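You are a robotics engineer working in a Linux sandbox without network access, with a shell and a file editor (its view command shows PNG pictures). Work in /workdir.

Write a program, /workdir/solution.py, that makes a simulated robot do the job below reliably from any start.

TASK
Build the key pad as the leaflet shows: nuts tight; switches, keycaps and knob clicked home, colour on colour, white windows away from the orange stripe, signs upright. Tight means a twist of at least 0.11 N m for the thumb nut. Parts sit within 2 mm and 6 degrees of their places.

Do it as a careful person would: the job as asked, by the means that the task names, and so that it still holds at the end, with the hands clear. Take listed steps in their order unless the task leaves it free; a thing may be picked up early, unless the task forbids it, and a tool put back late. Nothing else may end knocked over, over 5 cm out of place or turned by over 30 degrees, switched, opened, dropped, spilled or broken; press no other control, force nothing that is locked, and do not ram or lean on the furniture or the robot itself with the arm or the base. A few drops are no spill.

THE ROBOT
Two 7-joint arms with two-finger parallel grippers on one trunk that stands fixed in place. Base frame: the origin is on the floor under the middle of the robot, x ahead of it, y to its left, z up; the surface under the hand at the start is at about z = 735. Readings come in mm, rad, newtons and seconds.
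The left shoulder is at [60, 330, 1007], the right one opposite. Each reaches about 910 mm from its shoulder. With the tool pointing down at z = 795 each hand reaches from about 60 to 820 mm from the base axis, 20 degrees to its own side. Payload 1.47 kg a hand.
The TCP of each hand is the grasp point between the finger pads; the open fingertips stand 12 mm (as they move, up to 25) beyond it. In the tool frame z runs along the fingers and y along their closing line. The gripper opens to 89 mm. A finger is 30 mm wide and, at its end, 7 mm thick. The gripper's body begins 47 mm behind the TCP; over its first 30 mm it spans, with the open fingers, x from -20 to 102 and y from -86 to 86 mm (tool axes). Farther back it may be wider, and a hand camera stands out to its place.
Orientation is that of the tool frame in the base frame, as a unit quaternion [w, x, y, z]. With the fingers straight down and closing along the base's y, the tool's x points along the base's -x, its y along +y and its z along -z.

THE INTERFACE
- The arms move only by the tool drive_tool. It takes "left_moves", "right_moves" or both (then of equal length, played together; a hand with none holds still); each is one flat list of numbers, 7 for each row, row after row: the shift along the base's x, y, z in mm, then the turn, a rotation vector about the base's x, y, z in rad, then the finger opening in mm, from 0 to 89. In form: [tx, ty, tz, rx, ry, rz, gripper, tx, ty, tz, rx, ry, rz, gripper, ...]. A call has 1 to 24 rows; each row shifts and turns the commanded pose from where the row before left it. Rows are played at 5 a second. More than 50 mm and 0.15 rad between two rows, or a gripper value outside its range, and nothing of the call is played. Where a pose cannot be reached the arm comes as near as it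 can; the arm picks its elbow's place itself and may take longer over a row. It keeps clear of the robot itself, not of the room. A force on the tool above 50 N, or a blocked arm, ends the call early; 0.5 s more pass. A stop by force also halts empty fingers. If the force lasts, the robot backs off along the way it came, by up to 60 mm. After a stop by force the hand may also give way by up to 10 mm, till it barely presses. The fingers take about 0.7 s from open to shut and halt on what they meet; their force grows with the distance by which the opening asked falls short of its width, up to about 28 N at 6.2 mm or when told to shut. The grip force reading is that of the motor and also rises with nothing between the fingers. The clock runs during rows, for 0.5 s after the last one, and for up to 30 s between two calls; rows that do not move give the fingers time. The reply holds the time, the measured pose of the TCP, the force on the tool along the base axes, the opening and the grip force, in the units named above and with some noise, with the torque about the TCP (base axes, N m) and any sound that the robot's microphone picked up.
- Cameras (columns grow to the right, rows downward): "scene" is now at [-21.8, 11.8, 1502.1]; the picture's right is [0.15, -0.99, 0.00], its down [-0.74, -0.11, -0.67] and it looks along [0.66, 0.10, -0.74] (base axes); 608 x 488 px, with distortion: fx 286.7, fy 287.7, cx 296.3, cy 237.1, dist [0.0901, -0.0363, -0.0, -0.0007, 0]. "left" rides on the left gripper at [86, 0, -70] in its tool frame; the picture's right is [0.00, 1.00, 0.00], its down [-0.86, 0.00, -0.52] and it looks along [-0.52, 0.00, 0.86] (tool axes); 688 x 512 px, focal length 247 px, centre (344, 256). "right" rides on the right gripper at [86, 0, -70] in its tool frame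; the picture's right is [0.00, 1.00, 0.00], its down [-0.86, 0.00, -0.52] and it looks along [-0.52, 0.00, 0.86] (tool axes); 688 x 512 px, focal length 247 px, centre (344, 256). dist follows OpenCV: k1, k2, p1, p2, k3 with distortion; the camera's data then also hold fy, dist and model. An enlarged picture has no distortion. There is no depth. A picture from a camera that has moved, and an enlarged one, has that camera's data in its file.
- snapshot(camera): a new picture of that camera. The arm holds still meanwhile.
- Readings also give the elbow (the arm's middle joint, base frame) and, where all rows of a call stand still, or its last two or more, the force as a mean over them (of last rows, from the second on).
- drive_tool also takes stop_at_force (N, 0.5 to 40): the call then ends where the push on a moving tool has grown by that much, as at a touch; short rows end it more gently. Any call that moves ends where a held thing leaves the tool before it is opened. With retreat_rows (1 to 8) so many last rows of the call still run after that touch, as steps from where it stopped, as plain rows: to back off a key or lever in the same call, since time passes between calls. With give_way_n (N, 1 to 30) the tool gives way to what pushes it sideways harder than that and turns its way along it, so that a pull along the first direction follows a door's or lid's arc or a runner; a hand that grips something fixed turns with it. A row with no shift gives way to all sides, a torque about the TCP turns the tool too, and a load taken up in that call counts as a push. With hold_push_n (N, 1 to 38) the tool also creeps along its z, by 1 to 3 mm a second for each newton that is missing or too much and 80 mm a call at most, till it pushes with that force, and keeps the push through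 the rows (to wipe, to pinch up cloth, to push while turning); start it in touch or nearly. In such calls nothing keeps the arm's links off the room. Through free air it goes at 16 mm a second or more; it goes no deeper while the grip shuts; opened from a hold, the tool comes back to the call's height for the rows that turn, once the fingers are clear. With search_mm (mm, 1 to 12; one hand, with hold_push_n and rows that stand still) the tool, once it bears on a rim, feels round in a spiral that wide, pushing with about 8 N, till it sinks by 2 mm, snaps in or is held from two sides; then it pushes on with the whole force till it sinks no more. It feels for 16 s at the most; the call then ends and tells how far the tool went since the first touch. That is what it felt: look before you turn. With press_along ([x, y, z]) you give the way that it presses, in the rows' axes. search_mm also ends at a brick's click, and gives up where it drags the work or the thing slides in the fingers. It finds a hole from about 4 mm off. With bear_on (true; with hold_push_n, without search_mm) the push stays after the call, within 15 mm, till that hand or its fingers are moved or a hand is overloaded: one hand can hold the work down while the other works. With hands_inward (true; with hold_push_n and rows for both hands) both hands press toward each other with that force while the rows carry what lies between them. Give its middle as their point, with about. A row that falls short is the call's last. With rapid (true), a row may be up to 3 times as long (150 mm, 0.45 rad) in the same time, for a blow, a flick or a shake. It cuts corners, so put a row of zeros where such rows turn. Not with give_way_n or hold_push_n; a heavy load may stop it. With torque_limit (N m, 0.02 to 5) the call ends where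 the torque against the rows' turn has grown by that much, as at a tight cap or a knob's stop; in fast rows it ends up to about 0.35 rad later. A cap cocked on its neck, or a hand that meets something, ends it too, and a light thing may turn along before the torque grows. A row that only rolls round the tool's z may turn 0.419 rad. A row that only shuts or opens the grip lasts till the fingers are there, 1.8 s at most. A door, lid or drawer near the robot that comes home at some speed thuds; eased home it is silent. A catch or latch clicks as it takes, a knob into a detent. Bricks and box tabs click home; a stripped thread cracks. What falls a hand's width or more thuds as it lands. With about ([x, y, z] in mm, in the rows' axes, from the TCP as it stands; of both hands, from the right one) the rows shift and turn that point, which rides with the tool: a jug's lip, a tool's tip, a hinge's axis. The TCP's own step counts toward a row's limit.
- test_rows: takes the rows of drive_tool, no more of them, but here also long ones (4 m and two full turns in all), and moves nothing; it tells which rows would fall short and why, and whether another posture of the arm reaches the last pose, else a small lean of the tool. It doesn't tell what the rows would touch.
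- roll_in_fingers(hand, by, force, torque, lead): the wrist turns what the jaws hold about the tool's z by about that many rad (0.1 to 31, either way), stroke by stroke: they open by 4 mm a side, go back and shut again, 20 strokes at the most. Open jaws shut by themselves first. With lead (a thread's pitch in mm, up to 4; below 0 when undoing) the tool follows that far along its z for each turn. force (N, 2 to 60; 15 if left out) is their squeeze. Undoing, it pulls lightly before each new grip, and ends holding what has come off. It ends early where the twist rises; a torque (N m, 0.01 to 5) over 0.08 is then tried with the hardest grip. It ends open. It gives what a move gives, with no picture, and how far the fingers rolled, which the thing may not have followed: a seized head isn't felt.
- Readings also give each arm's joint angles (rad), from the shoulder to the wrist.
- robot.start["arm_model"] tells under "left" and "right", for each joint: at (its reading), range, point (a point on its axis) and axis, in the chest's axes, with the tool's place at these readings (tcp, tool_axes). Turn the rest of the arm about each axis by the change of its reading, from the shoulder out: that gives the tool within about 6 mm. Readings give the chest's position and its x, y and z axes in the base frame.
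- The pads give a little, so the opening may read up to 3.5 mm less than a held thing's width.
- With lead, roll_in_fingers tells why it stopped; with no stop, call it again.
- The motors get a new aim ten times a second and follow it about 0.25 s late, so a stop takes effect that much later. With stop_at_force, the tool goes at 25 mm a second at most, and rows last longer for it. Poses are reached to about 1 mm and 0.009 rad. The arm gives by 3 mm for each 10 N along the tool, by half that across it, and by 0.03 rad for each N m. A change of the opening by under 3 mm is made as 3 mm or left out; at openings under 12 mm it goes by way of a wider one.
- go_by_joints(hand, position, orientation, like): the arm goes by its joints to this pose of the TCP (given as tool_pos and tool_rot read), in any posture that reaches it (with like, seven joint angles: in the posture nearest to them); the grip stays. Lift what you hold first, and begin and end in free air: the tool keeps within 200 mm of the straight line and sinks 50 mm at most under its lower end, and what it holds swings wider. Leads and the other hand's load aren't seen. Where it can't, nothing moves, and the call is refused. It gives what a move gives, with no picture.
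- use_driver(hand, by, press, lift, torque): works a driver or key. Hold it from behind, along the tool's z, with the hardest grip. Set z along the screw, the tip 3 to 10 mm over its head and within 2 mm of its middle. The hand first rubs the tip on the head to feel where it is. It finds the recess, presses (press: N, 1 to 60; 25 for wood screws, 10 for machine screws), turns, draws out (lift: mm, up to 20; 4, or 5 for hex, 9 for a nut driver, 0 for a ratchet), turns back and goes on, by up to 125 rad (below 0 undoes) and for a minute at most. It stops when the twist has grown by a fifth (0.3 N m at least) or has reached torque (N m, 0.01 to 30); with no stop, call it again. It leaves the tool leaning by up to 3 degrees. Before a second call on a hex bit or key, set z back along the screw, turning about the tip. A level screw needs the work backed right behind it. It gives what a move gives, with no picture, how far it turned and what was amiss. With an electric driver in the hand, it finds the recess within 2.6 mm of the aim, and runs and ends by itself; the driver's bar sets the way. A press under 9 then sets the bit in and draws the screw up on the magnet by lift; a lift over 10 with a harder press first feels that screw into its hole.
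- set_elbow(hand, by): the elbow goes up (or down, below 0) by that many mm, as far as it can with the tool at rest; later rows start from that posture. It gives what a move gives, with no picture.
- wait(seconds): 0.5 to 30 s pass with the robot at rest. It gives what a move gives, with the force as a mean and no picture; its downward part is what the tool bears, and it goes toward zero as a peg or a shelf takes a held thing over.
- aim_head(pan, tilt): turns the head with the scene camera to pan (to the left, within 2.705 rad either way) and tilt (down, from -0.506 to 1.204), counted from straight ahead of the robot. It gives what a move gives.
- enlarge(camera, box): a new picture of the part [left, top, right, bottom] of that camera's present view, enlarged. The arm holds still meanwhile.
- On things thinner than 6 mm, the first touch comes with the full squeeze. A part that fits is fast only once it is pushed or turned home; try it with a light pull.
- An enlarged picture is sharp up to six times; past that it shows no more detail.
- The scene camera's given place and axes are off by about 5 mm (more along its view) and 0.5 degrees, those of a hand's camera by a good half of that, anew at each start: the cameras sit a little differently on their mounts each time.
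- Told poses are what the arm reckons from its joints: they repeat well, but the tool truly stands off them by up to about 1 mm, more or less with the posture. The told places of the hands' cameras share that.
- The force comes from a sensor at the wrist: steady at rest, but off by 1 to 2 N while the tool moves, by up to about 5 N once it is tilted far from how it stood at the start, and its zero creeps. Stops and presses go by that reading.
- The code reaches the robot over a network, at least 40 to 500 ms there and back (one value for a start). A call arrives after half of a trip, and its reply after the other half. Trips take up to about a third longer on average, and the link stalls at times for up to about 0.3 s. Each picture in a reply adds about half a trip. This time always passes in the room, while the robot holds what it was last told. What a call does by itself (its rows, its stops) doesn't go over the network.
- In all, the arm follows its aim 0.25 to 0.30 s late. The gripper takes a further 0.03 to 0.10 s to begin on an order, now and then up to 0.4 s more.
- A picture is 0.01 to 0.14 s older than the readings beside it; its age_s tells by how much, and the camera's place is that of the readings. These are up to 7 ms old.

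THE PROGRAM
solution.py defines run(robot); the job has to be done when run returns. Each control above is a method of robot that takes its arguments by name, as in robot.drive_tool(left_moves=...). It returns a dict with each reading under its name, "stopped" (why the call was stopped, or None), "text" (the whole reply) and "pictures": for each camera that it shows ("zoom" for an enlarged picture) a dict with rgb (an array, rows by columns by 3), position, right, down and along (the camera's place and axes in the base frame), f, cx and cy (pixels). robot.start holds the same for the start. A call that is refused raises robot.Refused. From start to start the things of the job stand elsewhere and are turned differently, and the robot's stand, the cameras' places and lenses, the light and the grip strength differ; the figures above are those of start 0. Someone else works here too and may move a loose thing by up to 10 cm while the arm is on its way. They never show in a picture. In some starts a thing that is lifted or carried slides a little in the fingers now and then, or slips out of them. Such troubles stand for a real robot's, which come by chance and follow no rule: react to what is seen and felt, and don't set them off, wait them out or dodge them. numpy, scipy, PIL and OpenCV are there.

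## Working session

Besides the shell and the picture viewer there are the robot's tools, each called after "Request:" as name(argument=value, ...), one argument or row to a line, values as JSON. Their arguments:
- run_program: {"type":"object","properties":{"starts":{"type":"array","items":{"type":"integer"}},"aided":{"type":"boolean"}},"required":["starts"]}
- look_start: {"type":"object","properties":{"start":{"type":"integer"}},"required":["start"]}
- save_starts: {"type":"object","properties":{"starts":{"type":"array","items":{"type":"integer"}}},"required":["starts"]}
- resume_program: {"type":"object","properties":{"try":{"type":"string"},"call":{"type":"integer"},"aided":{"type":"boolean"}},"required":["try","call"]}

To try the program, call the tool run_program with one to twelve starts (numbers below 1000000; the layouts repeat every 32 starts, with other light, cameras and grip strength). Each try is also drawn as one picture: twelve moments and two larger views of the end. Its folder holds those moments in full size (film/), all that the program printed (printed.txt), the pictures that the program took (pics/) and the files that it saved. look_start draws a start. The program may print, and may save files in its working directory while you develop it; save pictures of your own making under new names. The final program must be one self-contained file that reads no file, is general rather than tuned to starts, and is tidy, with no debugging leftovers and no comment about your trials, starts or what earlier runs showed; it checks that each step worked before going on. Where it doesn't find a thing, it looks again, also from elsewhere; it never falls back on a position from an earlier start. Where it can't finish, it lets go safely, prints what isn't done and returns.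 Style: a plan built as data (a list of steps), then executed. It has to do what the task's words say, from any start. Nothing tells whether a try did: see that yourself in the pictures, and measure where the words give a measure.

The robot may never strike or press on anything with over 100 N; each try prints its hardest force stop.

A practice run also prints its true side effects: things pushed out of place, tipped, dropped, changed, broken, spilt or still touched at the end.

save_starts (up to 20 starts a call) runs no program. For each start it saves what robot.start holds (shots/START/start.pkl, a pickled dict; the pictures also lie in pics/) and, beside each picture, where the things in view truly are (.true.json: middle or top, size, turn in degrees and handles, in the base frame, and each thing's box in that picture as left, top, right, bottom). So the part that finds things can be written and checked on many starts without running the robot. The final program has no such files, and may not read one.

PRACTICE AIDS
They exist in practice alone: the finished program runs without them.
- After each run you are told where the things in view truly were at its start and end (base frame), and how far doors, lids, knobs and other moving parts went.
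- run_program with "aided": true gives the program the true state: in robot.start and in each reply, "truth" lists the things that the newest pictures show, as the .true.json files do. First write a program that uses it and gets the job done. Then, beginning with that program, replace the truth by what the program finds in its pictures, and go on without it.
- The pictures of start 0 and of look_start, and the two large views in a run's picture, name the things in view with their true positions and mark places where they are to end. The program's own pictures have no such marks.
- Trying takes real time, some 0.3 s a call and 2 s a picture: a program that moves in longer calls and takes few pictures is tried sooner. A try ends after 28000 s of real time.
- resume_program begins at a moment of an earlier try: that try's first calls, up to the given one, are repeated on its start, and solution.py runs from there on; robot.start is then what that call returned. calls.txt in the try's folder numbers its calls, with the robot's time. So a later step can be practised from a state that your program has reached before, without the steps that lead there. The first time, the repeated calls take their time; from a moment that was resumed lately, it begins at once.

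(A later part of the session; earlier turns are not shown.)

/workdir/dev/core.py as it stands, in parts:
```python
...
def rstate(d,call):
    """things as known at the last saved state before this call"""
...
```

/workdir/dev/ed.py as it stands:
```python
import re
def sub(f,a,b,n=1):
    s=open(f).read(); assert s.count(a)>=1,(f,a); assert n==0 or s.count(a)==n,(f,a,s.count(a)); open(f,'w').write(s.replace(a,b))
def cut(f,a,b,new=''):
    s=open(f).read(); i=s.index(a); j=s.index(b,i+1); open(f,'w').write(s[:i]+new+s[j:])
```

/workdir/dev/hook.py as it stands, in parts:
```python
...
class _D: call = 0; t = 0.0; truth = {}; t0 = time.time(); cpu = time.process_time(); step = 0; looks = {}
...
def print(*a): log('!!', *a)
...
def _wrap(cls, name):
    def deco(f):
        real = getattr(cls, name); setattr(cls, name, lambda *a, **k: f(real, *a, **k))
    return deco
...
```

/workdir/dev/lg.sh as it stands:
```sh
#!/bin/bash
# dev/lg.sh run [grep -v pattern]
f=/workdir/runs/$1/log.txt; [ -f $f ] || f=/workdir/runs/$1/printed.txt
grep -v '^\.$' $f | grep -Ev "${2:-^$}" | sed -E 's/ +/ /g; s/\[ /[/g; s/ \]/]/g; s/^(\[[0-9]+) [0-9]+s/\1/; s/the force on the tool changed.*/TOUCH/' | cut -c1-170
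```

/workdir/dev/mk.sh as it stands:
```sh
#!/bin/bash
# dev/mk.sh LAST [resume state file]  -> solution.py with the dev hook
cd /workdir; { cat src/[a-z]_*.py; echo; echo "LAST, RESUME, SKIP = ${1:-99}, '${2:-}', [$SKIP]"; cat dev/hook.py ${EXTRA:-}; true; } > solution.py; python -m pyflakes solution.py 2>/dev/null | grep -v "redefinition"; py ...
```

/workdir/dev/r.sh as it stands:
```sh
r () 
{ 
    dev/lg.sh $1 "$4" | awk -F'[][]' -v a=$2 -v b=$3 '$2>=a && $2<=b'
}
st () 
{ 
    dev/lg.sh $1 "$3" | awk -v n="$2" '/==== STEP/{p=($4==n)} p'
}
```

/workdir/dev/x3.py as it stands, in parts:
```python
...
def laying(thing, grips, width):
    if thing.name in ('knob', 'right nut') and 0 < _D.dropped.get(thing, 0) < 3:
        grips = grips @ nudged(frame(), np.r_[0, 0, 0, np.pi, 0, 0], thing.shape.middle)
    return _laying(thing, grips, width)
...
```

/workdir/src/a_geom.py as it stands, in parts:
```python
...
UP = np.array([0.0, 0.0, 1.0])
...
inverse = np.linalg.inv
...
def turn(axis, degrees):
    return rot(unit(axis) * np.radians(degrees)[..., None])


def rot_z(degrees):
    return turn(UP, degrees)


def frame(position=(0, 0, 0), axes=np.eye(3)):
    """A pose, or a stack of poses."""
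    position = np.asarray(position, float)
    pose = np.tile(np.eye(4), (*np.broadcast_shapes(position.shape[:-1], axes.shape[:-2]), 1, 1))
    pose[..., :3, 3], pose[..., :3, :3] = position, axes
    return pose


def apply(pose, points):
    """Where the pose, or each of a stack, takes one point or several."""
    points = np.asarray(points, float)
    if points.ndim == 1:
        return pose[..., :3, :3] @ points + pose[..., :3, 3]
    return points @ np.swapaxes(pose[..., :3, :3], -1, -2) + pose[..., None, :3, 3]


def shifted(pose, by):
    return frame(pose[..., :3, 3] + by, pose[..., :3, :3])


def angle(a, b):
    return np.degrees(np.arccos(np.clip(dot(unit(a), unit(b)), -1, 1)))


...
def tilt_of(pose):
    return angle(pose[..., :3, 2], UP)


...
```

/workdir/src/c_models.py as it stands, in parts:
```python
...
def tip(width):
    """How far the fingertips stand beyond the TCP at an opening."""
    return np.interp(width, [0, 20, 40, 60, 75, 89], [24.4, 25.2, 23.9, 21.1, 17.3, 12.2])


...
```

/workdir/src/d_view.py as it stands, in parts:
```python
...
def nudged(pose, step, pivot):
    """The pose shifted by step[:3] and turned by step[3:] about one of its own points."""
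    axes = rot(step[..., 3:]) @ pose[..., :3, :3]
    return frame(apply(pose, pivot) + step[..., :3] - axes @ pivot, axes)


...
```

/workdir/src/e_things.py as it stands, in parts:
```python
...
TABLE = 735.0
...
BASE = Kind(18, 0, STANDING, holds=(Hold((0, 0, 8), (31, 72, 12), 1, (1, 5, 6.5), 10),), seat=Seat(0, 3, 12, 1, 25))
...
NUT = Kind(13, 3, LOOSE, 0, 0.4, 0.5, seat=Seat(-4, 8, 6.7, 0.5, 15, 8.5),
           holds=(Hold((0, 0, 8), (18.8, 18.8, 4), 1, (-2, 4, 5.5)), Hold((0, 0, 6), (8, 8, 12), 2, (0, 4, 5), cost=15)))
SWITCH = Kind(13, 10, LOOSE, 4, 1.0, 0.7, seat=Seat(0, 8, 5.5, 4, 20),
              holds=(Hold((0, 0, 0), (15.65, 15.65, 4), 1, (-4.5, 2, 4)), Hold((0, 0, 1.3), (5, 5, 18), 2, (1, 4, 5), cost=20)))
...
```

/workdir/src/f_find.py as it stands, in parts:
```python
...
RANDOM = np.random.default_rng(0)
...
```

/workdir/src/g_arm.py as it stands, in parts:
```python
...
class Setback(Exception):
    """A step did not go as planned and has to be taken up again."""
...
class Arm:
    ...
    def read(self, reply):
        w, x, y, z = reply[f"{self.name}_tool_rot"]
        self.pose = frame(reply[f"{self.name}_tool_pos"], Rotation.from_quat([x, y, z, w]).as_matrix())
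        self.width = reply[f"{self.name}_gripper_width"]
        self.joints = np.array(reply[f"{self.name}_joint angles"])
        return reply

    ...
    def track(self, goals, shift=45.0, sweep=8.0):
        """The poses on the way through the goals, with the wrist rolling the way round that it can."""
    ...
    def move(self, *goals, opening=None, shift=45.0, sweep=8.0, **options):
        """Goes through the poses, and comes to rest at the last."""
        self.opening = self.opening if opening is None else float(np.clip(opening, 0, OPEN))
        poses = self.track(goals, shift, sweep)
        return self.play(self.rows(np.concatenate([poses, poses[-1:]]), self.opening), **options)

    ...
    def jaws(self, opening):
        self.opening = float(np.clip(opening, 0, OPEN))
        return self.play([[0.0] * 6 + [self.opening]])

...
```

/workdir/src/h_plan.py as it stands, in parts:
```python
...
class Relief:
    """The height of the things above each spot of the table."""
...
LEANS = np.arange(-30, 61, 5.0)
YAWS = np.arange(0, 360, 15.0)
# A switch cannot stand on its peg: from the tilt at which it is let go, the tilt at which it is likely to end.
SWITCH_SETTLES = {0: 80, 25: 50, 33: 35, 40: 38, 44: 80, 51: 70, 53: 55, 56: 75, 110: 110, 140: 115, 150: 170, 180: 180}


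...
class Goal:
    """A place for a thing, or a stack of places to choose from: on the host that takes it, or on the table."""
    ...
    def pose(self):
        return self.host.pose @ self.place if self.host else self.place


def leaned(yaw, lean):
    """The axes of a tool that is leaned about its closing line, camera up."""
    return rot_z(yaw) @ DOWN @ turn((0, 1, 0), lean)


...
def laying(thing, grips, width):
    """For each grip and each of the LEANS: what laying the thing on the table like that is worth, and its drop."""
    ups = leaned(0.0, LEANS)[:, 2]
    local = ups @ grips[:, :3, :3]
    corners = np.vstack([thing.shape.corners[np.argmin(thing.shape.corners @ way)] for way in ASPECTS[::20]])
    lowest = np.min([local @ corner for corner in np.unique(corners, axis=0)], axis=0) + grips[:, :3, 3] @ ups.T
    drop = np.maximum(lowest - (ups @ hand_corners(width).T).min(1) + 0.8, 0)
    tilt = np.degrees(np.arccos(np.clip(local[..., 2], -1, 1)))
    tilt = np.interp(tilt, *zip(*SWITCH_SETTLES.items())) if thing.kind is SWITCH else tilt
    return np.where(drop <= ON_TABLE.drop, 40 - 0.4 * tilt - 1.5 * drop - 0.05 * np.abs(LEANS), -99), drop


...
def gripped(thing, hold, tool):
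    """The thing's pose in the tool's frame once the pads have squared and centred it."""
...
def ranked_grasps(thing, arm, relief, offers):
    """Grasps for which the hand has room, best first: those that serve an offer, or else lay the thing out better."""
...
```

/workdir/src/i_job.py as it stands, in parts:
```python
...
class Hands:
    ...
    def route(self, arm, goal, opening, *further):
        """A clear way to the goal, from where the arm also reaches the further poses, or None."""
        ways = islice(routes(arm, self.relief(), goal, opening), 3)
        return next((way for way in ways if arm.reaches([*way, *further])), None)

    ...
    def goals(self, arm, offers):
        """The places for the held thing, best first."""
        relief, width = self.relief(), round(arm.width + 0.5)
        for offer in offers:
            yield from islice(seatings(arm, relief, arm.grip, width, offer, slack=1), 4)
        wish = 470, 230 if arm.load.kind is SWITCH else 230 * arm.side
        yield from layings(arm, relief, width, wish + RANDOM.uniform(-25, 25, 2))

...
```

```bash
cd /workdir; . dev/r.sh; st 027_start17 3 'refit|state' | cut -c1-190 | head -70
```

```text
[145] ==== STEP 3 left nut
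[151] locate left nut r s1.34 known [680. -141.4 739.3] t0 y5 moved [-0.8 1.2 2.8] | err [-0. -1.3 0.3] true t0 y160.0
[152] grasp worth 100 w19+10 lean 0 rel 0 at [-0.1 0. 28.4] strain 0.52 roll 78 way 1
[154] hover e0.93 shift [0.2 0.1 0.]
[159] in hand w18.9 e0.95 s0.63/0.67 known [0.4 -0. 0.4] [0. 0.4 -1.2]
[162] !! left nut: test drop
[170] locate left nut r s0.77 known [468.3 -215.6 746.8] t180 y-132 moved [-21.7 3.1 -3.8] 
[171] grasp worth -15 w19+10 lean 0 rel 180 at [-8.1 -0. 13.9] strain -0.10 roll -39 way 1
[173] hover e0.83 shift [0.2 -0.5 0.]
[178] in hand w18.3 e0.85 s0.78/0.80 known [0.3 -0. 0.1] [0.4 -0.2 0.8]
[181] lined up [1.8 -3.7 -2.5] rise 0.0
[182] drive {'stop_at_force': 5} [450.6, -230.6, 762.2] F [0.2, 0.3, 0.0] w 18.3 TOUCH
[182] lowered on table [456.3 -236.3 749.1] t120 y-155 [-0.3 0.8 0.1]
[193] locate left nut r s1.06 known [466. -248.1 748.] t180 y111 moved [6.2 -8.3 -3.4] | err [1. 1. 1.] true t180 y49.0
[194] grasp worth -15 w19+10 lean 0 rel 180 at [-7.3 -0. 13.9] strain 0.02 roll -86 way 1
[196] hover e0.75 shift [0.1 -0.5 -0.2]
[201] in hand w18.9 e0.87 s0.98/0.99 known [0.1 -0. 0.7] [-0.1 -0.1 -1.]
[204] lined up [2.3 -3.6 -2.4] rise 0.0
[205] drive {'stop_at_force': 5} [432.8, -197.8, 763.8] F [0.4, 0.5, 0.0] w 18.9 TOUCH
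[205] lowered on table [437.4 -205.5 749.1] t120 y175 [0.5 -0.5 -0.3]
[216] locate left nut r s1.07 known [445.1 -222.3 747.] t180 y2 moved [5.2 -12.1 -5.8] | err [0.1 0.8 0.] true t180 y51.0
[217] grasp worth -15 w19+10 lean 0 rel 180 at [-8.6 0. 13.9] strain 0.11 roll -81 way 1
[219] hover e0.79 shift [0. -0.5 -0.1]
[224] in hand w18.9 e0.87 s0.92/0.93 known [0.4 -0.1 0.2] [-0.2 -0.1 -0.]
[227] lined up [2. 4.4 -1.6] rise 0.0
[228] drive {'stop_at_force': 5} [473.7, -199.9, 762.9] F [0.2, 0.5, -0.2] w 18.9 TOUCH
[228] lowered on table [477.4 -205.5 749.2] t120 y60 [-0.5 0.1 1.4]
[239] locate left nut r s1.04 known [487.3 -222. 747.9] t180 y-64 moved [7.2 -10.7 -3.4] | err [0.3 1.1 0.9] true t180 y54.0
[240] grasp worth -15 w19+10 lean 0 rel 180 at [-7.9 0. 13.9] strain -0.20 roll -68 way 1
[242] hover e0.80 shift [0.2 -1. -0.3]
[247] in hand w18.3 e0.87 s0.92/0.93 known [0.2 -0. 0.5] [0.3 -0.1 -0.4]
[250] lined up [-4.3 -0.1 -2.3] rise 0.0
[251] drive {'stop_at_force': 5} [473.2, -229.3, 763.0] F [0.1, 0.2, -0.3] w 18.3 TOUCH
[251] lowered on table [477.4 -235.5 749.2] t120 y-50 [-0. -0.6 0.2]
[262] locate left nut r s1.06 known [486.2 -249.6 747.8] t180 y90 moved [6.7 -9.1 -4.1] 
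[263] grasp worth -15 w19+10 lean 0 rel 180 at [-7.2 -0. 13.9] strain -0.14 roll -83 way 1
[265] hover e0.79 shift [0.2 -0.6 -0.2]
[270] in hand w18.9 e0.88 s0.95/0.97 known [0.3 -0. 0.5] [0.3 -0.7 -0.9]
[273] lined up [-2. -4.1 -2.1] rise 0.0
[274] drive {'stop_at_force': 5} [432.8, -229.0, 762.4] F [0.1, 0.6, -0.1] w 18.9 TOUCH
[274] lowered on table [437.4 -235.5 749.1] t120 y-120 [0.7 -0.4 0.4]
[285] locate left nut r s1.09 known [447.1 -250. 747.] t180 y113 moved [7.6 -9.2 -5.] | err [0.1 1. -0.] true t180 y62.0
[286] grasp worth -15 w19+10 lean 0 rel 180 at [-6.2 0. 13.9] strain 0.34 roll -119 way 1
[288] hover e0.82 shift [0.8 -0.9 -0.]
[293] in hand w18.9 e0.87 s0.94/0.95 known [0.2 -0. 0.2] [0.1 0.1 -1.6]
[294] unreachable right hand would fall short: row 2, 3 (row 2: joint 6 at its end (1 is at the shoulder); short by 9.0 mm and 0.14 rad; another posture of th
[295] unreachable right hand would fall short: row 3, 4, 5 (row 3: joint 6 at its end (1 is at the shoulder); short by 9.0 mm and 0.14 rad; another posture of
[296] unreachable right hand would fall short: row 3, 4, 5 (row 3: joint 5, 6 at its end (1 is at the shoulder); short by 11.0 mm and 0.157 rad; another postu
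[299] lined up [-0.8 -4.1 -2.3] rise 0.0
[300] drive {'stop_at_force': 5} [476.4, -197.3, 761.3] F [0.0, 0.6, -0.5] w 18.9 TOUCH
[300] lowered on table [478.7 -205. 749.3] t120 y-155 [0.1 0.3 0.6]
[311] locate left nut r s1.05 known [477.4 -223.9 747.7] t180 y127 moved [-2.6 -13.6 -4.] | err [0.5 1. 0.7] true t180 y53.0
[312] grasp worth -14 w19+10 lean 0 rel 180 at [-6.6 -0. 13.8] strain -0.11 roll -84 way 1
[314] hover e0.77 shift [0. -1. -0.2]
[319] in hand w18.9 e0.86 s0.94/0.95 known [0.2 -0. 0.4] [0.3 -0.9 -0.7]
[322] lined up [3.8 -0.2 -2.2] rise 0.0
[323] drive {'stop_at_force': 5} [432.6, -197.7, 762.4] F [-0.2, 0.6, -0.4] w 18.9 TOUCH
[323] lowered on table [437.4 -205.5 749.1] t120 y130 [0.2 0.3 -0.1]
[334] locate left nut r s0.77 known [446.6 -221. 747.1] t180 y-31 moved [6.8 -10.9 -5.2] | err [-0.5 0.9 0.1] true t180 y66.0
[335] grasp worth -15 w19+10 lean 0 rel 180 at [-7.8 0. 14.] strain 0.05 roll -29 way 1
[337] hover e0.84 shift [0. -0.5 0.1]
[342] in hand w18.9 e0.84 s0.61/0.64 known [0.5 0. 0.4] [0.6 -0.3 1.]
[345] lined up [1. -3.8 -2.9] rise 0.0
[346] lowered on table [456.3 -236.3 749.1] t120 y-145 [0.1 0.8 -0.2]
[357] locate left nut r s1.05 known [468.6 -247.4 747.7] t180 y122 moved [9.1 -7.6 -3.8] | err [0.6 0.6 0.7] true t180 y34.0
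[358] grasp worth -15 w19+10 lean 0 rel 180 at [-8.9 0. 13.8] strain 0.25 roll -114 way 1
[360] hover e0.83 shift [0.5 -0.6 -0.1]
[365] in hand w18.3 e0.85 s0.94/0.95 known [0.2 -0. 0.5] [0.8 -0.4 -0.]
[366] unreachable right hand would fall short: row 3 (row 3: joint 5, 6 at its end (1 is at the shoulder); short by 17.0 mm and 0.035 rad; another posture of 
[367] unreachable right hand would fall short: row 3, 4, 5 (row 3: joint 5, 6 at its end (1 is at the shoulder); short by 3.0 mm and 0.052 rad; another postur
```

```bash
cd /workdir; for s in 19 20 34 21 38; do echo "== $s"; grep -E "STEP|locate (left nut|right nut|knob)|lowered on|!!|FAILED|DONE" runs/027_start$s/log.txt | sed -n '/STEP 3/,$p' | sed -E 's/.*locate (\w+) ?(nut)? . s([0-9.-]+).* (t[0-9]+) y-?[0-9]+ moved.*/L\4/; s/.*lowered on table.* (t[0-9]+) y.*/put\1/; s/.*lowered on base.*/SEAT/; s/.*!! [a-z ]+: (.*)/<\1>/; s/.*==== //' | tr '\n' ' ' | cut -c1-1200; echo; done; sed -n '/def nut_shape/,/^def [a-z]*_shape/p;/def knob_shape/,/^def /p;/def cap_shape/,/^def /p;/def hand_boxes/,/^def /p' src/c_models.py
```

```text
== 19
STEP 3 left nut Lt0 <test drop> Lt180 putt120 Lt180 putt120 Lt180 putt120 Lt180 putt120 Lt179 putt120 Lt180 putt120 Lt180 putt120 Lt180 putt120 Lt180 putt120 Lt179 putt121 Lt180 putt120 Lt180 putt120 Lt180 putt120 Lt180 putt120 Lt180 putt120 Lt180 putt120 Lt180 putt120 Lt180 putt120 Lt180 putt120 Lt180 putt120 Lt180 putt120 Lt180 putt120 Lt180 putt120 Lt180 putt120 Lt180 putt120 Lt180 putt120 Lt180 putt120 Lt179 putt120 Lt180 putt120 Lt179 putt120 Lt180 putt120 Lt180 putt120 Lt180 <the left nut did not come along> Lt180 putt120 Lt180 putt120 Lt180 putt120 Lt180 putt120 Lt180 putt120 Lt180 putt120 [1071] FAILED at left nut 

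== 20
STEP 3 left nut Lt0 <test drop> Lt90 putt35 Lt1 SEAT Lt0 Lt0 STEP 4 right nut Lt0 <test drop> Lt90 putt150 Lt180 putt120 Lt180 putt120 Lt180 putt120 Lt179 putt120 Lt179 putt119 Lt180 putt120 Lt179 putt121 Lt179 putt120 Lt179 putt119 Lt180 putt120 Lt179 putt121 Lt180 putt120 Lt180 putt120 Lt179 putt119 Lt179 putt119 Lt180 putt120 Lt180 putt120 Lt179 putt120 Lt180 putt120 Lt179 putt121 Lt179 putt121 Lt180 putt120 Lt180 putt120 Lt180 putt120 Lt179 putt119 Lt180 putt120 Lt179 putt120 Lt179 putt119 Lt179 putt120 Lt179 putt120 Lt180 putt120 Lt180 putt120 Lt179 putt119 Lt179 putt120 Lt180 putt120 Lt180 putt120 Lt179 putt121 Lt180 putt120 [1227] FAILED at right nut 

== 34
STEP 3 left nut Lt0 <test drop> Lt0 SEAT Lt0 Lt0 STEP 4 right nut Lt0 <test drop> Lt180 putt120 Lt180 putt120 Lt180 putt120 Lt180 putt120 Lt180 putt120 Lt180 putt120 Lt180 putt120 Lt180 putt120 Lt180 putt120 Lt180 putt120 Lt180 putt120 Lt180 putt120 Lt180 putt120 Lt179 putt121 Lt180 putt120 Lt180 putt120 Lt180 putt120 Lt180 putt120 Lt180 putt120 Lt179 putt121 Lt180 putt120 Lt180 putt120 Lt180 putt120 Lt180 putt120 Lt180 putt120 Lt179 putt121 Lt180 putt120 Lt180 putt120 Lt179 putt121 Lt179 putt120 Lt180 putt120 Lt179 putt121 Lt180 putt120 Lt179 putt120 Lt180 putt120 Lt179 putt121 Lt180 putt120 Lt180 putt120 Lt179 putt120 [1218] FAILED at right nut 

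== 21
STEP 3 left nut Lt1 <test drop> Lt90 putt35 Lt0 SEAT Lt0 Lt1 STEP 4 right nut Lt0 <test drop> Lt179 putt121 Lt179 putt120 Lt179 putt121 Lt180 putt120 Lt179 putt121 Lt179 putt120 Lt179 putt121 Lt180 putt120 Lt180 putt120 Lt180 putt120 Lt179 putt121 Lt179 putt121 Lt180 putt120 Lt180 putt120 Lt180 putt120 Lt180 putt120 Lt180 putt120 Lt179 putt121 Lt180 putt120 Lt179 putt120 Lt180 putt120 Lt180 putt120 Lt179 putt121 Lt179 putt120 Lt180 putt120 Lt180 putt120 Lt180 putt120 Lt180 putt120 Lt179 putt120 Lt180 putt120 Lt179 putt120 Lt180 putt120 Lt179 putt121 Lt179 putt120 Lt179 putt121 Lt180 putt120 Lt179 putt121 Lt180 putt120 Lt179 putt121 [1197] FAILED at right nut 

== 38
STEP 3 left nut Lt0 <test drop> Lt90 putt40 Lt0 SEAT Lt0 Lt0 STEP 4 right nut Lt0 <test drop> Lt87 putt100 Lt90 putt30 Lt0 SEAT Lt1 Lt0 STEP 19 knob Lt2 <test drop> Lt180 Lt180 putt115 Lt89 putt78 Lt91 putt31 Lt1 SEAT Lt0 Lt1 [607] ALL DONE 

def cap_shape(colour):
    s = Shape(0.8, colour).block([(17.6, 0), (12.9, 12.2)], colour)
    s.add(*underside(colour, *(rectangle(0, 0, size, size) for size in (14.4, 8.4, 6.2))))
    paint, outlines = SIGNS[colour]
    for outline in outlines:
        s.mark(np.array(outline), 12.2, paint, weight=0.5)
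    return s.done()


def nut_shape():
def nut_shape():
    s = Shape(1.2, "brass").barrel([(10.5, 0), (10.5, 3)], "brass", weight=0.4).barrel([(18.8, 3), (18.8, 12)], "brass")
    return s.add(*underside("any", circle(0, 0, 7.2))).mark(circle(0, 0, 5.7), 12, "dark").done()


def knob_shape():
def knob_shape():
    s = Shape(1.4, "light").barrel([(21.6, 0), (21.6, 17.4)], "grey").add(*underside("any", circle(0, 0, 9.0)))
    return s.mark(circle(0, 0, 21.6), 17.4, "light", 0).done()


def board_shape():
def hand_boxes(width):
    """Boxes (low corner, high corner): plate, rib, knuckle and link of a finger; body, camera, the box opposite, wrist."""
    y, z = width / 2, tip(width)
    return np.array([[(-FINGER_HALF, y, z - 39), (FINGER_HALF, y + 7, z)], [(-9, y + 7, z - 45), (9, y + 14, z - 11)],
                     [(-15, y, z - 56), (15, y + 20, z - 36)], [(-15, y + 5, -56), (15, y + 42, z - 50)],
                     [(-38, 0, -170), (38, 75, -50)], [(38, 0, -95), (102, 30, -47)], [(-56, 0, -116), (-38, 18, -78)],
                     [(-60, 0, -300), (60, 60, -170)]])


def hand_covers(width):
```

```bash
cd /workdir && python - <<'E'
exec(open('dev/ed.py').read())
sub('src/h_plan.py','''# A switch cannot stand on its peg: from the tilt at which it is let go, the tilt at which it is likely to end.
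SWITCH_SETTLES = {0: 80, 25: 50, 33: 35, 40: 38, 44: 80, 51: 70, 53: 55, 56: 75, 110: 110, 140: 115, 150: 170, 180: 180}
''','''# From the tilt at which a part is let go on the table, the tilt at which it is likely to end.
SETTLES = {SWITCH: {0: 80, 25: 50, 33: 35, 40: 38, 44: 80, 51: 70, 53: 55, 56: 75, 110: 110, 140: 115, 150: 170, 180: 180},
           NUT: {0: 0, 90: 90, 106: 100, 114: 178, 180: 180}}
''')
sub('src/h_plan.py','''np.interp(tilt, *zip(*SWITCH_SETTLES.items())) if thing.kind is SWITCH else tilt''','''np.interp(tilt, *zip(*SETTLES[thing.kind].items())) if thing.kind in SETTLES else tilt''')
E
cat dev/core.py | head -50; cat dev/tplan.py; ls runs/027_start17/state | sort -n | tr '\n' ' '
```

```text
import sys,glob,os,pickle,json,time; sys.path.insert(0,'/workdir/dev')
for _f in sorted(glob.glob('/workdir/src/[a-z]_*.py')): exec(compile(open(_f).read(),_f,'exec'))
from ba import load as _load
np.set_printoptions(precision=2,suppress=True,linewidth=170)
class FakeRobot: start=pickle.load(open('/workdir/shots/0/start.pkl','rb'))
def pic(c): return dict(rgb=c['rgb'],position=c['p'],right=c['R'][:,0],down=c['R'][:,1],along=c['R'][:,2],f=c['f'],cx=c['cx'],cy=c['cy'])
_arms={}
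def darm(d,n):
    if (d,n) not in _arms:
        a=Arm(FakeRobot,{'L':'left','R':'right'}[n]); a.width=88.7
        a.calibrate([pic(_load(f'{d}/G{n}89_{k}')) for k in(-1,1)]); a.balance=colour_balance([a.view(pic(_load(f'{d}/{n}00a')))]); _arms[d,n]=a
    return _arms[d,n]
def dviews(d,pat):
    out=[]
    for f in sorted(glob.glob(f'{d}/{pat}.png')):
        c=_load(f[:-4]); n=os.path.basename(f); a=darm(d,n[0]); a.width=c['tool'][2]; v=a.view(pic(c)); v.name=n[:-4]; out.append(v)
    return out
def spics(d):
    S=pickle.load(open(d+'/survey.pkl','rb'))
    return {n:[dict(p,rgb=cv2.imdecode(p['rgb'],1)) for p in s['pics']] for n,s in S.items()}
def sviews(d):
    out=[]
    for n,pics in spics(d).items():
        a=Arm(FakeRobot,n); a.width=88.7; a.calibrate(pics); out+=[a.view(p) for p in pics]
    return out
PAL=np.array([(0,0,0),(230,230,230),(50,50,50),(128,128,128),(100,140,170),(0,110,110),(0,0,255),(0,120,255),(0,230,230),(0,200,0),(255,0,0),(200,0,150),(200,150,255)],np.uint8)
def labels(v):
    p=v.paints.copy(); p[3]=-100; p[0]=-.6; return PAL[p.argmax(0)]*v.clear[...,None]
def draw(v,shape,pose,crop=None,size=240,text=None,im=None,colour=(0,255,0)):
    idx=shape.seen_edges(apply(inverse(pose),v.eye)); X=apply(pose,shape.points[idx]); u=v.project(X)[v.sees(X)]
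    im=v.rgb[...,::-1].copy() if im is None else im
    if crop:
        m=v.project(apply(pose,shape.middle)); r=crop*v.scale(apply(pose,shape.middle)); z=size/2/r
        im=cv2.warpAffine(im,np.array([[z,0,size/2-z*m[0]],[0,z,size/2-z*m[1]]]),(size,size),flags=cv2.INTER_CUBIC); u=(u-m)*z+size/2
    for q in u: cv2.circle(im,tuple((q*16).astype(int)),9,colour,-1,cv2.LINE_AA,4)
    if text: put(im,text)
    return im
def put(im,text,at=(3,13)): cv2.putText(im,text,at,0,.42,(0,0,0),3); cv2.putText(im,text,at,0,.42,(0,255,255),1)
def sheet(ims,cols,out='/tmp/a.png'):
    ims=list(ims)+[ims[0]*0]*(-len(ims)%cols); cv2.imwrite(out,np.vstack([np.hstack(ims[k:k+cols]) for k in range(0,len(ims),cols)]))
_k=lambda d:int(d.split('start')[1])
DATA=sorted(glob.glob('/workdir/runs/009_*')+glob.glob('/workdir/runs/010_*'),key=_k)
SURV=sorted(glob.glob('/workdir/runs/015_*'),key=_k)
def pose_str(T): return f'{T[:3,3].round(1)} tilt {tilt_of(T):.1f} yaw {yaw_of(T):.1f}'
def rview(d,call):
    """the View of a logged look, by call number (also .info)"""
    d=glob.glob(f'/workdir/runs/{d}')[0] if not d.startswith('/') else d
    L=pickle.load(open(d+'/looks.pkl','rb')); files=sorted(glob.glob(d+'/pics/*_zoom.png'),key=lambda f:int(os.path.basename(f).split('_')[0]))
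    calls=[int(l.split()[0]) for l in open(d+'/calls.txt') if 'enlarge' in l][-len(files):]
    i=L[call]; tool=i['pose']@inverse(i['mount'])
exec(open('/workdir/dev/core.py').read())
for k in sys.argv[1:]:
    d=SURV[int(k)]; W=all_things(); print(d)
    for n,p in pickle.load(open(d+'/world.pkl','rb')).items(): W[n].pose=p
    arms=[Arm(FakeRobot,n) for n in('left','right')]
    for a in arms: a.pose=a.rest
    base=W['base']; turns=frame(axes=rot_z(YAWS))
    for n in ['base','board','plate','left nut','right nut']+[f'{c} switch' for c in KEYS]+[f'{c} keycap' for c in KEYS]+['knob']:
        t=W[n]; t0=time.time(); R=Relief([x for x in W.values() if x is not t]); t1=time.time()
        arm=min(arms,key=lambda a:norm(a.shoulder-t.middle))
        if n=='base': offers=[Goal(frame((430,0,TABLE),rot_z(-90.))[None],t.kind.seat,None,100)]
        else: offers=[Goal(t.place@turns[:1 if t.kind.symmetry else None],t.kind.seat,base,100)]
        if t.kind is SWITCH: offers.append(Goal(np.concatenate([frame((*h,FOAM_TOP+4.5))@turns for h in FOAM_HOLES]),IN_FOAM,W['switch tray'],70))
        t.pose=R.rested(t)
        g=next(ranked_grasps(t,arm,R,offers),None); t2=time.time()
        if g is None: print(f'{n:14s} NONE',pose_str(t.pose),f'{t2-t1:.1f}s')
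        elif g.worth<(0 if t.kind is SWITCH else 70) or t2-t1>4:
            gr=inverse(g.tool)@t.pose
            print(f'{n:14s} {arm.name[0]} tilt {tilt_of(t.pose):3.0f} worth {g.worth:3.0f} w{g.width:.0f} open {g.opening-g.width:.0f} lean {angle(g.tool[:3,2],-UP):.0f} rel {angle(gr[:3,2],-UP):.0f} strain {arm.strain(g.tool):.2f} x{gr[0,3]:.0f} bite {tip(g.width)-gr[2,3]:.1f} {t1-t0:.1f}+{t2-t1:.1f}s',flush=True)
        if n=='base': t.pose=offers[0].place[0]
        else: base.shape.add(t.shape,t.place).done(); del W[n]
35.pkl 53.pkl 75.pkl 81.pkl 106.pkl 115.pkl 139.pkl 145.pkl 164.pkl 187.pkl 210.pkl 233.pkl 256.pkl 279.pkl 305.pkl 328.pkl 351.pkl 376.pkl 399.pkl 425.pkl 451.pkl 474.pkl 497.pkl 520.pkl 543.pkl 562.pkl 
```

```bash
cd /workdir && cat > /tmp/t1.py <<'E'
exec(open('/workdir/dev/core.py').read())
for run,c in [('027_start17',187),('027_start17',256),('027_start17',399)]:
    W=rstate(run,c); t=W['left nut']; arm=Arm(FakeRobot,'right'); arm.pose=arm.rest; base=W['base']
    m=t.middle
    for name,tilt in (('left nut',180),('knob',180),('red keycap',180),('red keycap',101),('red switch',180),('red switch',115)):
        t=W[name]; old=t.pose; W['left nut'].pose=None
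        ax=rot_z(RANDOM.uniform(0,360))@turn((1,0,0),tilt); t.pose=frame(m-ax@t.shape.middle,ax); t.pose[2,3]+=TABLE-apply(t.pose,t.shape.corners)[:,2].min()
        R=Relief([x for x in W.values() if x is not t]); turns=frame(axes=rot_z(YAWS))
        offers=[Goal(t.place@turns[:1 if t.kind.symmetry else None],t.kind.seat,base,100)]
        g=next(ranked_grasps(t,arm,R,offers),None); gr=gripped(t,g.hold,g.tool)
        w,d=laying(t,gr[None],round(g.width)); k=w[0].argmax()
        print(name,tilt,f'worth {g.worth:.0f} w{g.width} lean {angle(g.tool[:3,2],-UP):.0f} rel {angle(gr[:3,2],-UP):.0f} centre at',apply(gr,g.hold.centre)-[0,0,tip(g.width)],'-> lay lean',LEANS[k],f'drop {d[0,k]:.1f} tilt',round(tilt_of(frame(axes=leaned(0.,LEANS[k]))@gr)))
        t.pose=old
E
OMP_NUM_THREADS=1 python /tmp/t1.py
```

```text
left nut 180 worth -20 w18.8 lean 60 rel 120 centre at [-12.83   0.    -1.87] -> lay lean -15.0 drop 0.0 tilt 105
knob 180 worth -10 w21.6 lean 5 rel 175 centre at [-4.42  0.   -4.96] -> lay lean 60.0 drop 0.0 tilt 115
red keycap 180 worth -11 w17.6 lean 10 rel 170 centre at [-8.01  0.   -2.27] -> lay lean 60.0 drop 0.0 tilt 110
red keycap 101 worth 20 w17.6 lean 10 rel 91 centre at [-7.74  0.   -2.47] -> lay lean 60.0 drop 0.0 tilt 31
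red switch 180 worth -8 w15.65 lean 15 rel 165 centre at [-9.34  0.   -2.37] -> lay lean 60.0 drop 0.0 tilt 105
red switch 115 worth 7 w15.65 lean 15 rel 100 centre at [-8.94  0.   -0.67] -> lay lean 60.0 drop 0.0 tilt 40
left nut 180 worth -21 w18.8 lean 55 rel 125 centre at [-12.81   0.    -1.06] -> lay lean -20.0 drop 1.4 tilt 105
knob 180 worth -12 w21.6 lean 0 rel 180 centre at [-5.01  0.   -5.96] -> lay lean 60.0 drop 0.0 tilt 120
red keycap 180 worth -11 w17.6 lean 5 rel 175 centre at [-8.58  0.   -3.21] -> lay lean 60.0 drop 0.0 tilt 115
red keycap 101 worth 21 w17.6 lean 5 rel 96 centre at [-7.67  0.   -3.54] -> lay lean 60.0 drop 0.1 tilt 36
red switch 180 worth -8 w15.65 lean 25 rel 155 centre at [ 0.    0.   -2.29] -> lay lean -20.0 drop 0.0 tilt 135
red switch 115 worth 8 w15.65 lean 15 rel 100 centre at [-7.94  0.   -0.78] -> lay lean 60.0 drop 0.8 tilt 40
left nut 180 worth -22 w18.8 lean 55 rel 125 centre at [-12.81   0.    -1.21] -> lay lean -20.0 drop 1.7 tilt 105
knob 180 worth -11 w21.6 lean 5 rel 175 centre at [-4.6   0.   -4.73] -> lay lean 60.0 drop 0.0 tilt 115
red keycap 180 worth -11 w17.6 lean 5 rel 175 centre at [-11.16   0.    -3.07] -> lay lean 60.0 drop 0.0 tilt 115
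red keycap 101 worth 12 w17.6 lean 10 rel 91 centre at [ 4.92  0.   -3.19] -> lay lean -30.0 drop 0.0 tilt 61
red switch 180 worth -8 w15.65 lean 25 rel 155 centre at [ 0.    0.   -2.31] -> lay lean 20.0 drop 0.0 tilt 135
red switch 115 worth 13 w15.65 lean 15 rel 100 centre at [-9.99  0.   -0.35] -> lay lean 60.0 drop 0.0 tilt 40
```

```bash
cd /workdir && python - <<'E'
exec(open('dev/ed.py').read())
sub('src/h_plan.py','{0: 0, 90: 90, 106: 100, 114: 178, 180: 180}','{0: 0, 90: 90, 101: 95, 114: 178, 180: 180}')
E
OMP_NUM_THREADS=1 python /tmp/t1.py | grep nut; grep -h -B3 -A8 "left the\|slipped\|leaves" runs/02[23]_start*/log.txt | grep -v "refit\|state\|unreach" | cut -c1-170 | head -70
```

```text
left nut 180 worth -21 w18.8 lean 60 rel 120 centre at [-12.83   0.    -1.87] -> lay lean -20.0 drop 2.3 tilt 100
left nut 180 worth -23 w18.8 lean 60 rel 120 centre at [-12.52   0.    -0.43] -> lay lean -20.0 drop 1.0 tilt 100
left nut 180 worth -24 w18.8 lean 55 rel 125 centre at [-12.81   0.    -1.21] -> lay lean -25.0 drop 4.1 tilt 100
[137]   grasp worth 95 w56+14 lean 0 rel 0 at [ 2.  -0.  21.3] strain 0.65 roll 68 way 1
[139]   hover e0.86 shift [ 0.3 -1.1  0.2]
[144]     in hand w56.0 e0.89 s1.00/1.00 known  [ 0.3 -0.   0.2] [-0.2 -0.2  0. ]
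[146]    drive {} [521.3, -26.3, 814.7] F [0.7, -1.0, -0.5] w 45.9  the held thing left the tool; 
[146] !! plate: the right hand was stopped: stopped in row 14 (right hand): the held thing left the tool; the commanded pose is now the measured one
[154] locate plate r s0.92 known [542.5 -42.5 744.1] t12 y-95 moved [ 20.9 -17.2   5.2]  | err [-0.  -1.4 -1.5] true t17 y-96.0
[155]   grasp worth 92 w56+14 lean 12 rel 2 at [-2.7 -0.  21.6] strain -0.39 roll 53 way 1
[157]   hover e0.89 shift [ 0.1 -0.5  0.5]
[162]     in hand w56.0 e0.90 s1.00/1.00 known  [ 0.5 -0.   0.1] [-4.1  0.  -0.2]
[165]     in hand w56.0 e0.90 s0.99/0.99 known  [ 0.5 -0.   0.1] [-4.1  0.  -0.2]
--
[534]   grasp worth 83 w16+10 lean 3 rel 2 at [-5.8 -0.  27.8] strain 0.33 roll -118 way 1
[536]   hover e0.86 shift [-0.  -0.2 -0. ]
[541]     in hand w12.9 e0.81 s1.30/1.31 known  [ 0.2  0.1 -0.3] [-1.   1.4  0.3]
[543]    drive {} [506.8, 125.7, 815.4] F [0.3, 0.0, 0.0] w 5.6  the held thing left the tool; t
[543] !! orange switch: the left hand was stopped: stopped in row 17 (left hand): the held thing left the tool; the commanded pose is now the measured one
[551] locate orange switch l s1.34 known [513.  141.3 740.3] t3 y168 moved [11.4 16.6 -2.4]  | err [-1.9 -0.7 -2.4] true t0 y169.0
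[552]   grasp worth 89 w16+10 lean 0 rel 3 at [-6.2  0.  23.1] strain -0.57 roll 11 way 1
[554]   hover e0.80 shift [-0.4  0.5  0.3]
[559]     in hand w15.7 e0.86 s1.15/1.15 known  [ 0.8 -0.  -1.1] [ 0.4  3.6 -0.4]
[562]     in hand w15.7 e0.82 s1.00/1.00 known  [ 1.  -0.1 -1.1] [1.2 4.6 0.1]
[564]     in hand w15.7 e0.81 s0.98/0.99 known  [ 0.9 -0.  -1.1] [0.7 3.2 0.2]
--
[1154]     in hand w13.2 e0.73 s1.73/1.78 known  [-0.1 -0.2  1.9] [ 4.5  2.7 -1.6]
[1157]   lined up [-0.2  0.9  5.7] rise 0.0
[1158]    drive {'stop_at_force': 5} [472.6, -239.0, 773.6] F [-1.7, -0.8, 0.4] w 7.5  the force on the tool changed b
[1158] !! blue keycap: the blue keycap has slipped out
[1169] locate blue keycap l s1.97 known [ 479.8 -242.9  736.5] t1 y-2 moved [-0.8 -3.9  1.3]  | err [-0.  -0.9  1.6] true t0 y-2.0
[1170]   grasp worth 91 w18+10 lean 0 rel 1 at [ 6.1  0.  27.1] strain 0.95 roll 52 way 1
[1172]   hover e0.62 shift [ 0.3 -0.1  0.1]
[1177]     in hand w18.0 e0.82 s1.97/2.00 known  [-1.5  0.3  2.4] [-3.3  5.3 -2.3]
[1180]     in hand w18.0 e0.80 s1.85/1.87 known  [-0.7  0.   1.3] [-0.5  2.3  0.3]
[1182]     in hand w18.0 e0.80 s1.92/1.92 known  [-0.6 -0.3  1. ] [3.2 1.6 2.2]
--
[853]   grasp worth 97 w18+10 lean 0 rel 2 at [-0.2 -0.  26.1] strain 0.64 roll -105 way 1
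[855]   hover e0.72 shift [0.8 0.5 0.1]
[860]     in hand w17.9 e0.84 s1.92/1.96 known  [-0.7 -0.1  1.5] [1.  1.8 0.9]
[862]    drive {} [434.8, -14.5, 819.0] F [0.8, -1.2, 0.2] w 7.6  the held thing left the tool; t
[862] !! green keycap: the right hand was stopped: stopped in row 8 (right hand): the held thing left the tool; the commanded pose is now the measured one
[871] locate green keycap r s0.94 TURN? [486.1  -3.4 746.8] t93 y-154 moved [ 45.1   8.9 -26.9]  | err [-0.7  0.5  5.5] true t180 y111.0
[872]   grasp worth 13 w18+10 lean 12 rel 83 at [ 5.   0.  22.6] strain -0.54 roll -18 way 3
[874]   hover e0.36 shift [ 0.1 -0.5 -0. ]
[879]     in hand w18.5 e0.26 s0.42/1.03 turn? SLID [-0.1  1.7 -0.1] [-17.3 -35.3 -15. ]
[882]   lined up [-1.6 -0.1  4.6] rise 0.0
[883]    drive {'stop_at_force': 5} [487.4, -244.7, 769.4] F [0.8, -1.1, 0.3] w 18.5  the force on the tool changed b
--
[534] locate red switch l s2.13 known [661.3 421.4 745.7] t34 y-45 moved [ 0.3  0.6 -0.7]  
[535]   grasp worth 45 w16+10 lean 1 rel 34 at [-5.4  0.  29.2] strain 0.28 roll 36 way 1
[537]   hover e0.85 shift [-0.   0.1  0. ]
[541]    drive {'stop_at_force': 5} [665.4, 425.2, 786.2] F [0.6, 0.9, -0.3] w 5.9  the held thing left the tool; th
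[542] !! red switch: the red switch did not come along
[551] locate red switch l s1.50 known [667.8 421.3 745.8] t74 y-63 moved [ 7.  -0.1 -0. ]  
[552]   grasp worth 7 w16+10 lean 0 rel 74 at [-3.  -0.  28.3] strain 0.30 roll 18 way 1
[554]   hover e0.84 shift [ 0.2 -0.1  0.2]
[559]     in hand w15.7 e0.83 s1.59/1.59 known  [-0.1 -0.1 -0.3] [-0.6  0.6 -0.2]
[562]   lined up [ 0.2 -3.   2.8] rise 0.0
[563]    drive {'stop_at_force': 5} [450.7, 224.4, 765.6] F [0.1, -0.1, -0.9] w 15.7  the force on the tool changed by
--
[900]   grasp worth 66 w16+10 lean 28 rel 7 at [ 5.   0.  28.4] strain -0.10 roll -4 way 1
[902]   hover e0.77 shift [-0.2 -1.1 -0.1]
[907]     in hand w12.8 e0.86 s1.41/1.40 known  [ 0.4 -0.   0.5] [-4.5  3.4  0.9]
[909]    drive {} [431.2, 140.8, 830.7] F [0.6, 0.5, -0.7] w 5.8  the held thing left the tool; th
[909] !! purple switch: the left hand was stopped: stopped in row 8 (left hand): the held thing left the tool; the commanded pose is now the measured one
[919] locate purple switch l s1.39 TURN? [404.5 134.3 743.7] t110 y39 moved [-26.4   5.   -0.7]  
[925] locate purple switch l s1.58 TURN? [403.8 133.9 742. ] t112 y127 moved [-0.7 -0.4 -1.7]  
[926]   grasp worth 14 w16+10 lean 15 rel 97 at [-7.3 -0.  24.2] strain -0.16 roll 64 way 1
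[928]   hover e0.68 shift [-0.4 -0.1  0.3]
[933]     in hand w15.7 e0.58 s0.71/0.95 turn? SLID [ 0.8  0.1 -0.8] [-0.5 -2.  -0.9]
[936]   lined up [0.1 2.6 2.5] rise 0.0
[937]   lowered on table [459.4 239.4 743.9] t39 y135 [ 0.  -0.7 -1.6]
```

```bash
cd /workdir && cat > dev/x4.py <<'E'
_D.dropped = {}; _laying = laying; _D.rng = None
def laying(thing, grips, width):
    if thing.name == 'left nut' and 0 < _D.dropped.get(thing, 0) < 3:
        grips = grips @ nudged(frame(), np.r_[0, 0, 0, np.pi, 0, 0], thing.shape.middle)
    return _laying(thing, grips, width)
@_wrap(Hands, 'take')
def _(real, s, arm, t, offers):
    if t in _D.dropped and not 60 < tilt_of(t.pose) < 150: _D.dropped[t] = 9
    return real(s, arm, t, offers)
@_wrap(Hands, 'put')
def _(real, s, arm, offers):
    t = arm.load; _D.rng = _D.rng or np.random.default_rng(int(abs(t.pose[0, 3]) * 100))
    if t.kind is not BASE and t not in _D.dropped:
        _D.dropped[t] = 1
        if t.shape.fine or _D.rng.uniform() < 0.5:
            for goal in s.goals(arm, offers):
                tool = goal.pose @ inverse(arm.grip)
                if way := s.route(arm, shifted(tool, (goal.seat.entry + 22) * UP), arm.opening, tool):
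                    poses = arm.track(way, 20, 8); k = int(_D.rng.uniform(0.3, 1) * len(poses))
                    arm.move(*poses[1:max(k, 1) + 1]); w = arm.opening; arm.jaws(arm.width + 10); arm.jaws(w); raise Setback('test drop')
    try: return real(s, arm, offers)
    finally:
        if t in _D.dropped: _D.dropped[t] += 2
E
grep -n "^KEYS" -A3 src/c_models.py; SKIP="7,8,9,10,11,14,15,16,17,18" EXTRA=dev/x4.py dev/mk.sh 99
```

```text
6:KEYS = {"green": (-46 + 3 * PITCH, 16), "yellow": (-46 + 2 * PITCH, 16), "orange": (-46 + PITCH, 16),
7-        "red": (-46, 16), "pink": (-46 + 2.5 * PITCH, -16), "purple": (-46 + 1.5 * PITCH, -16),
8-        "blue": (-46 + 0.5 * PITCH, -16)}
9-STUDS = [(-74, 0), (74, 0)]
```

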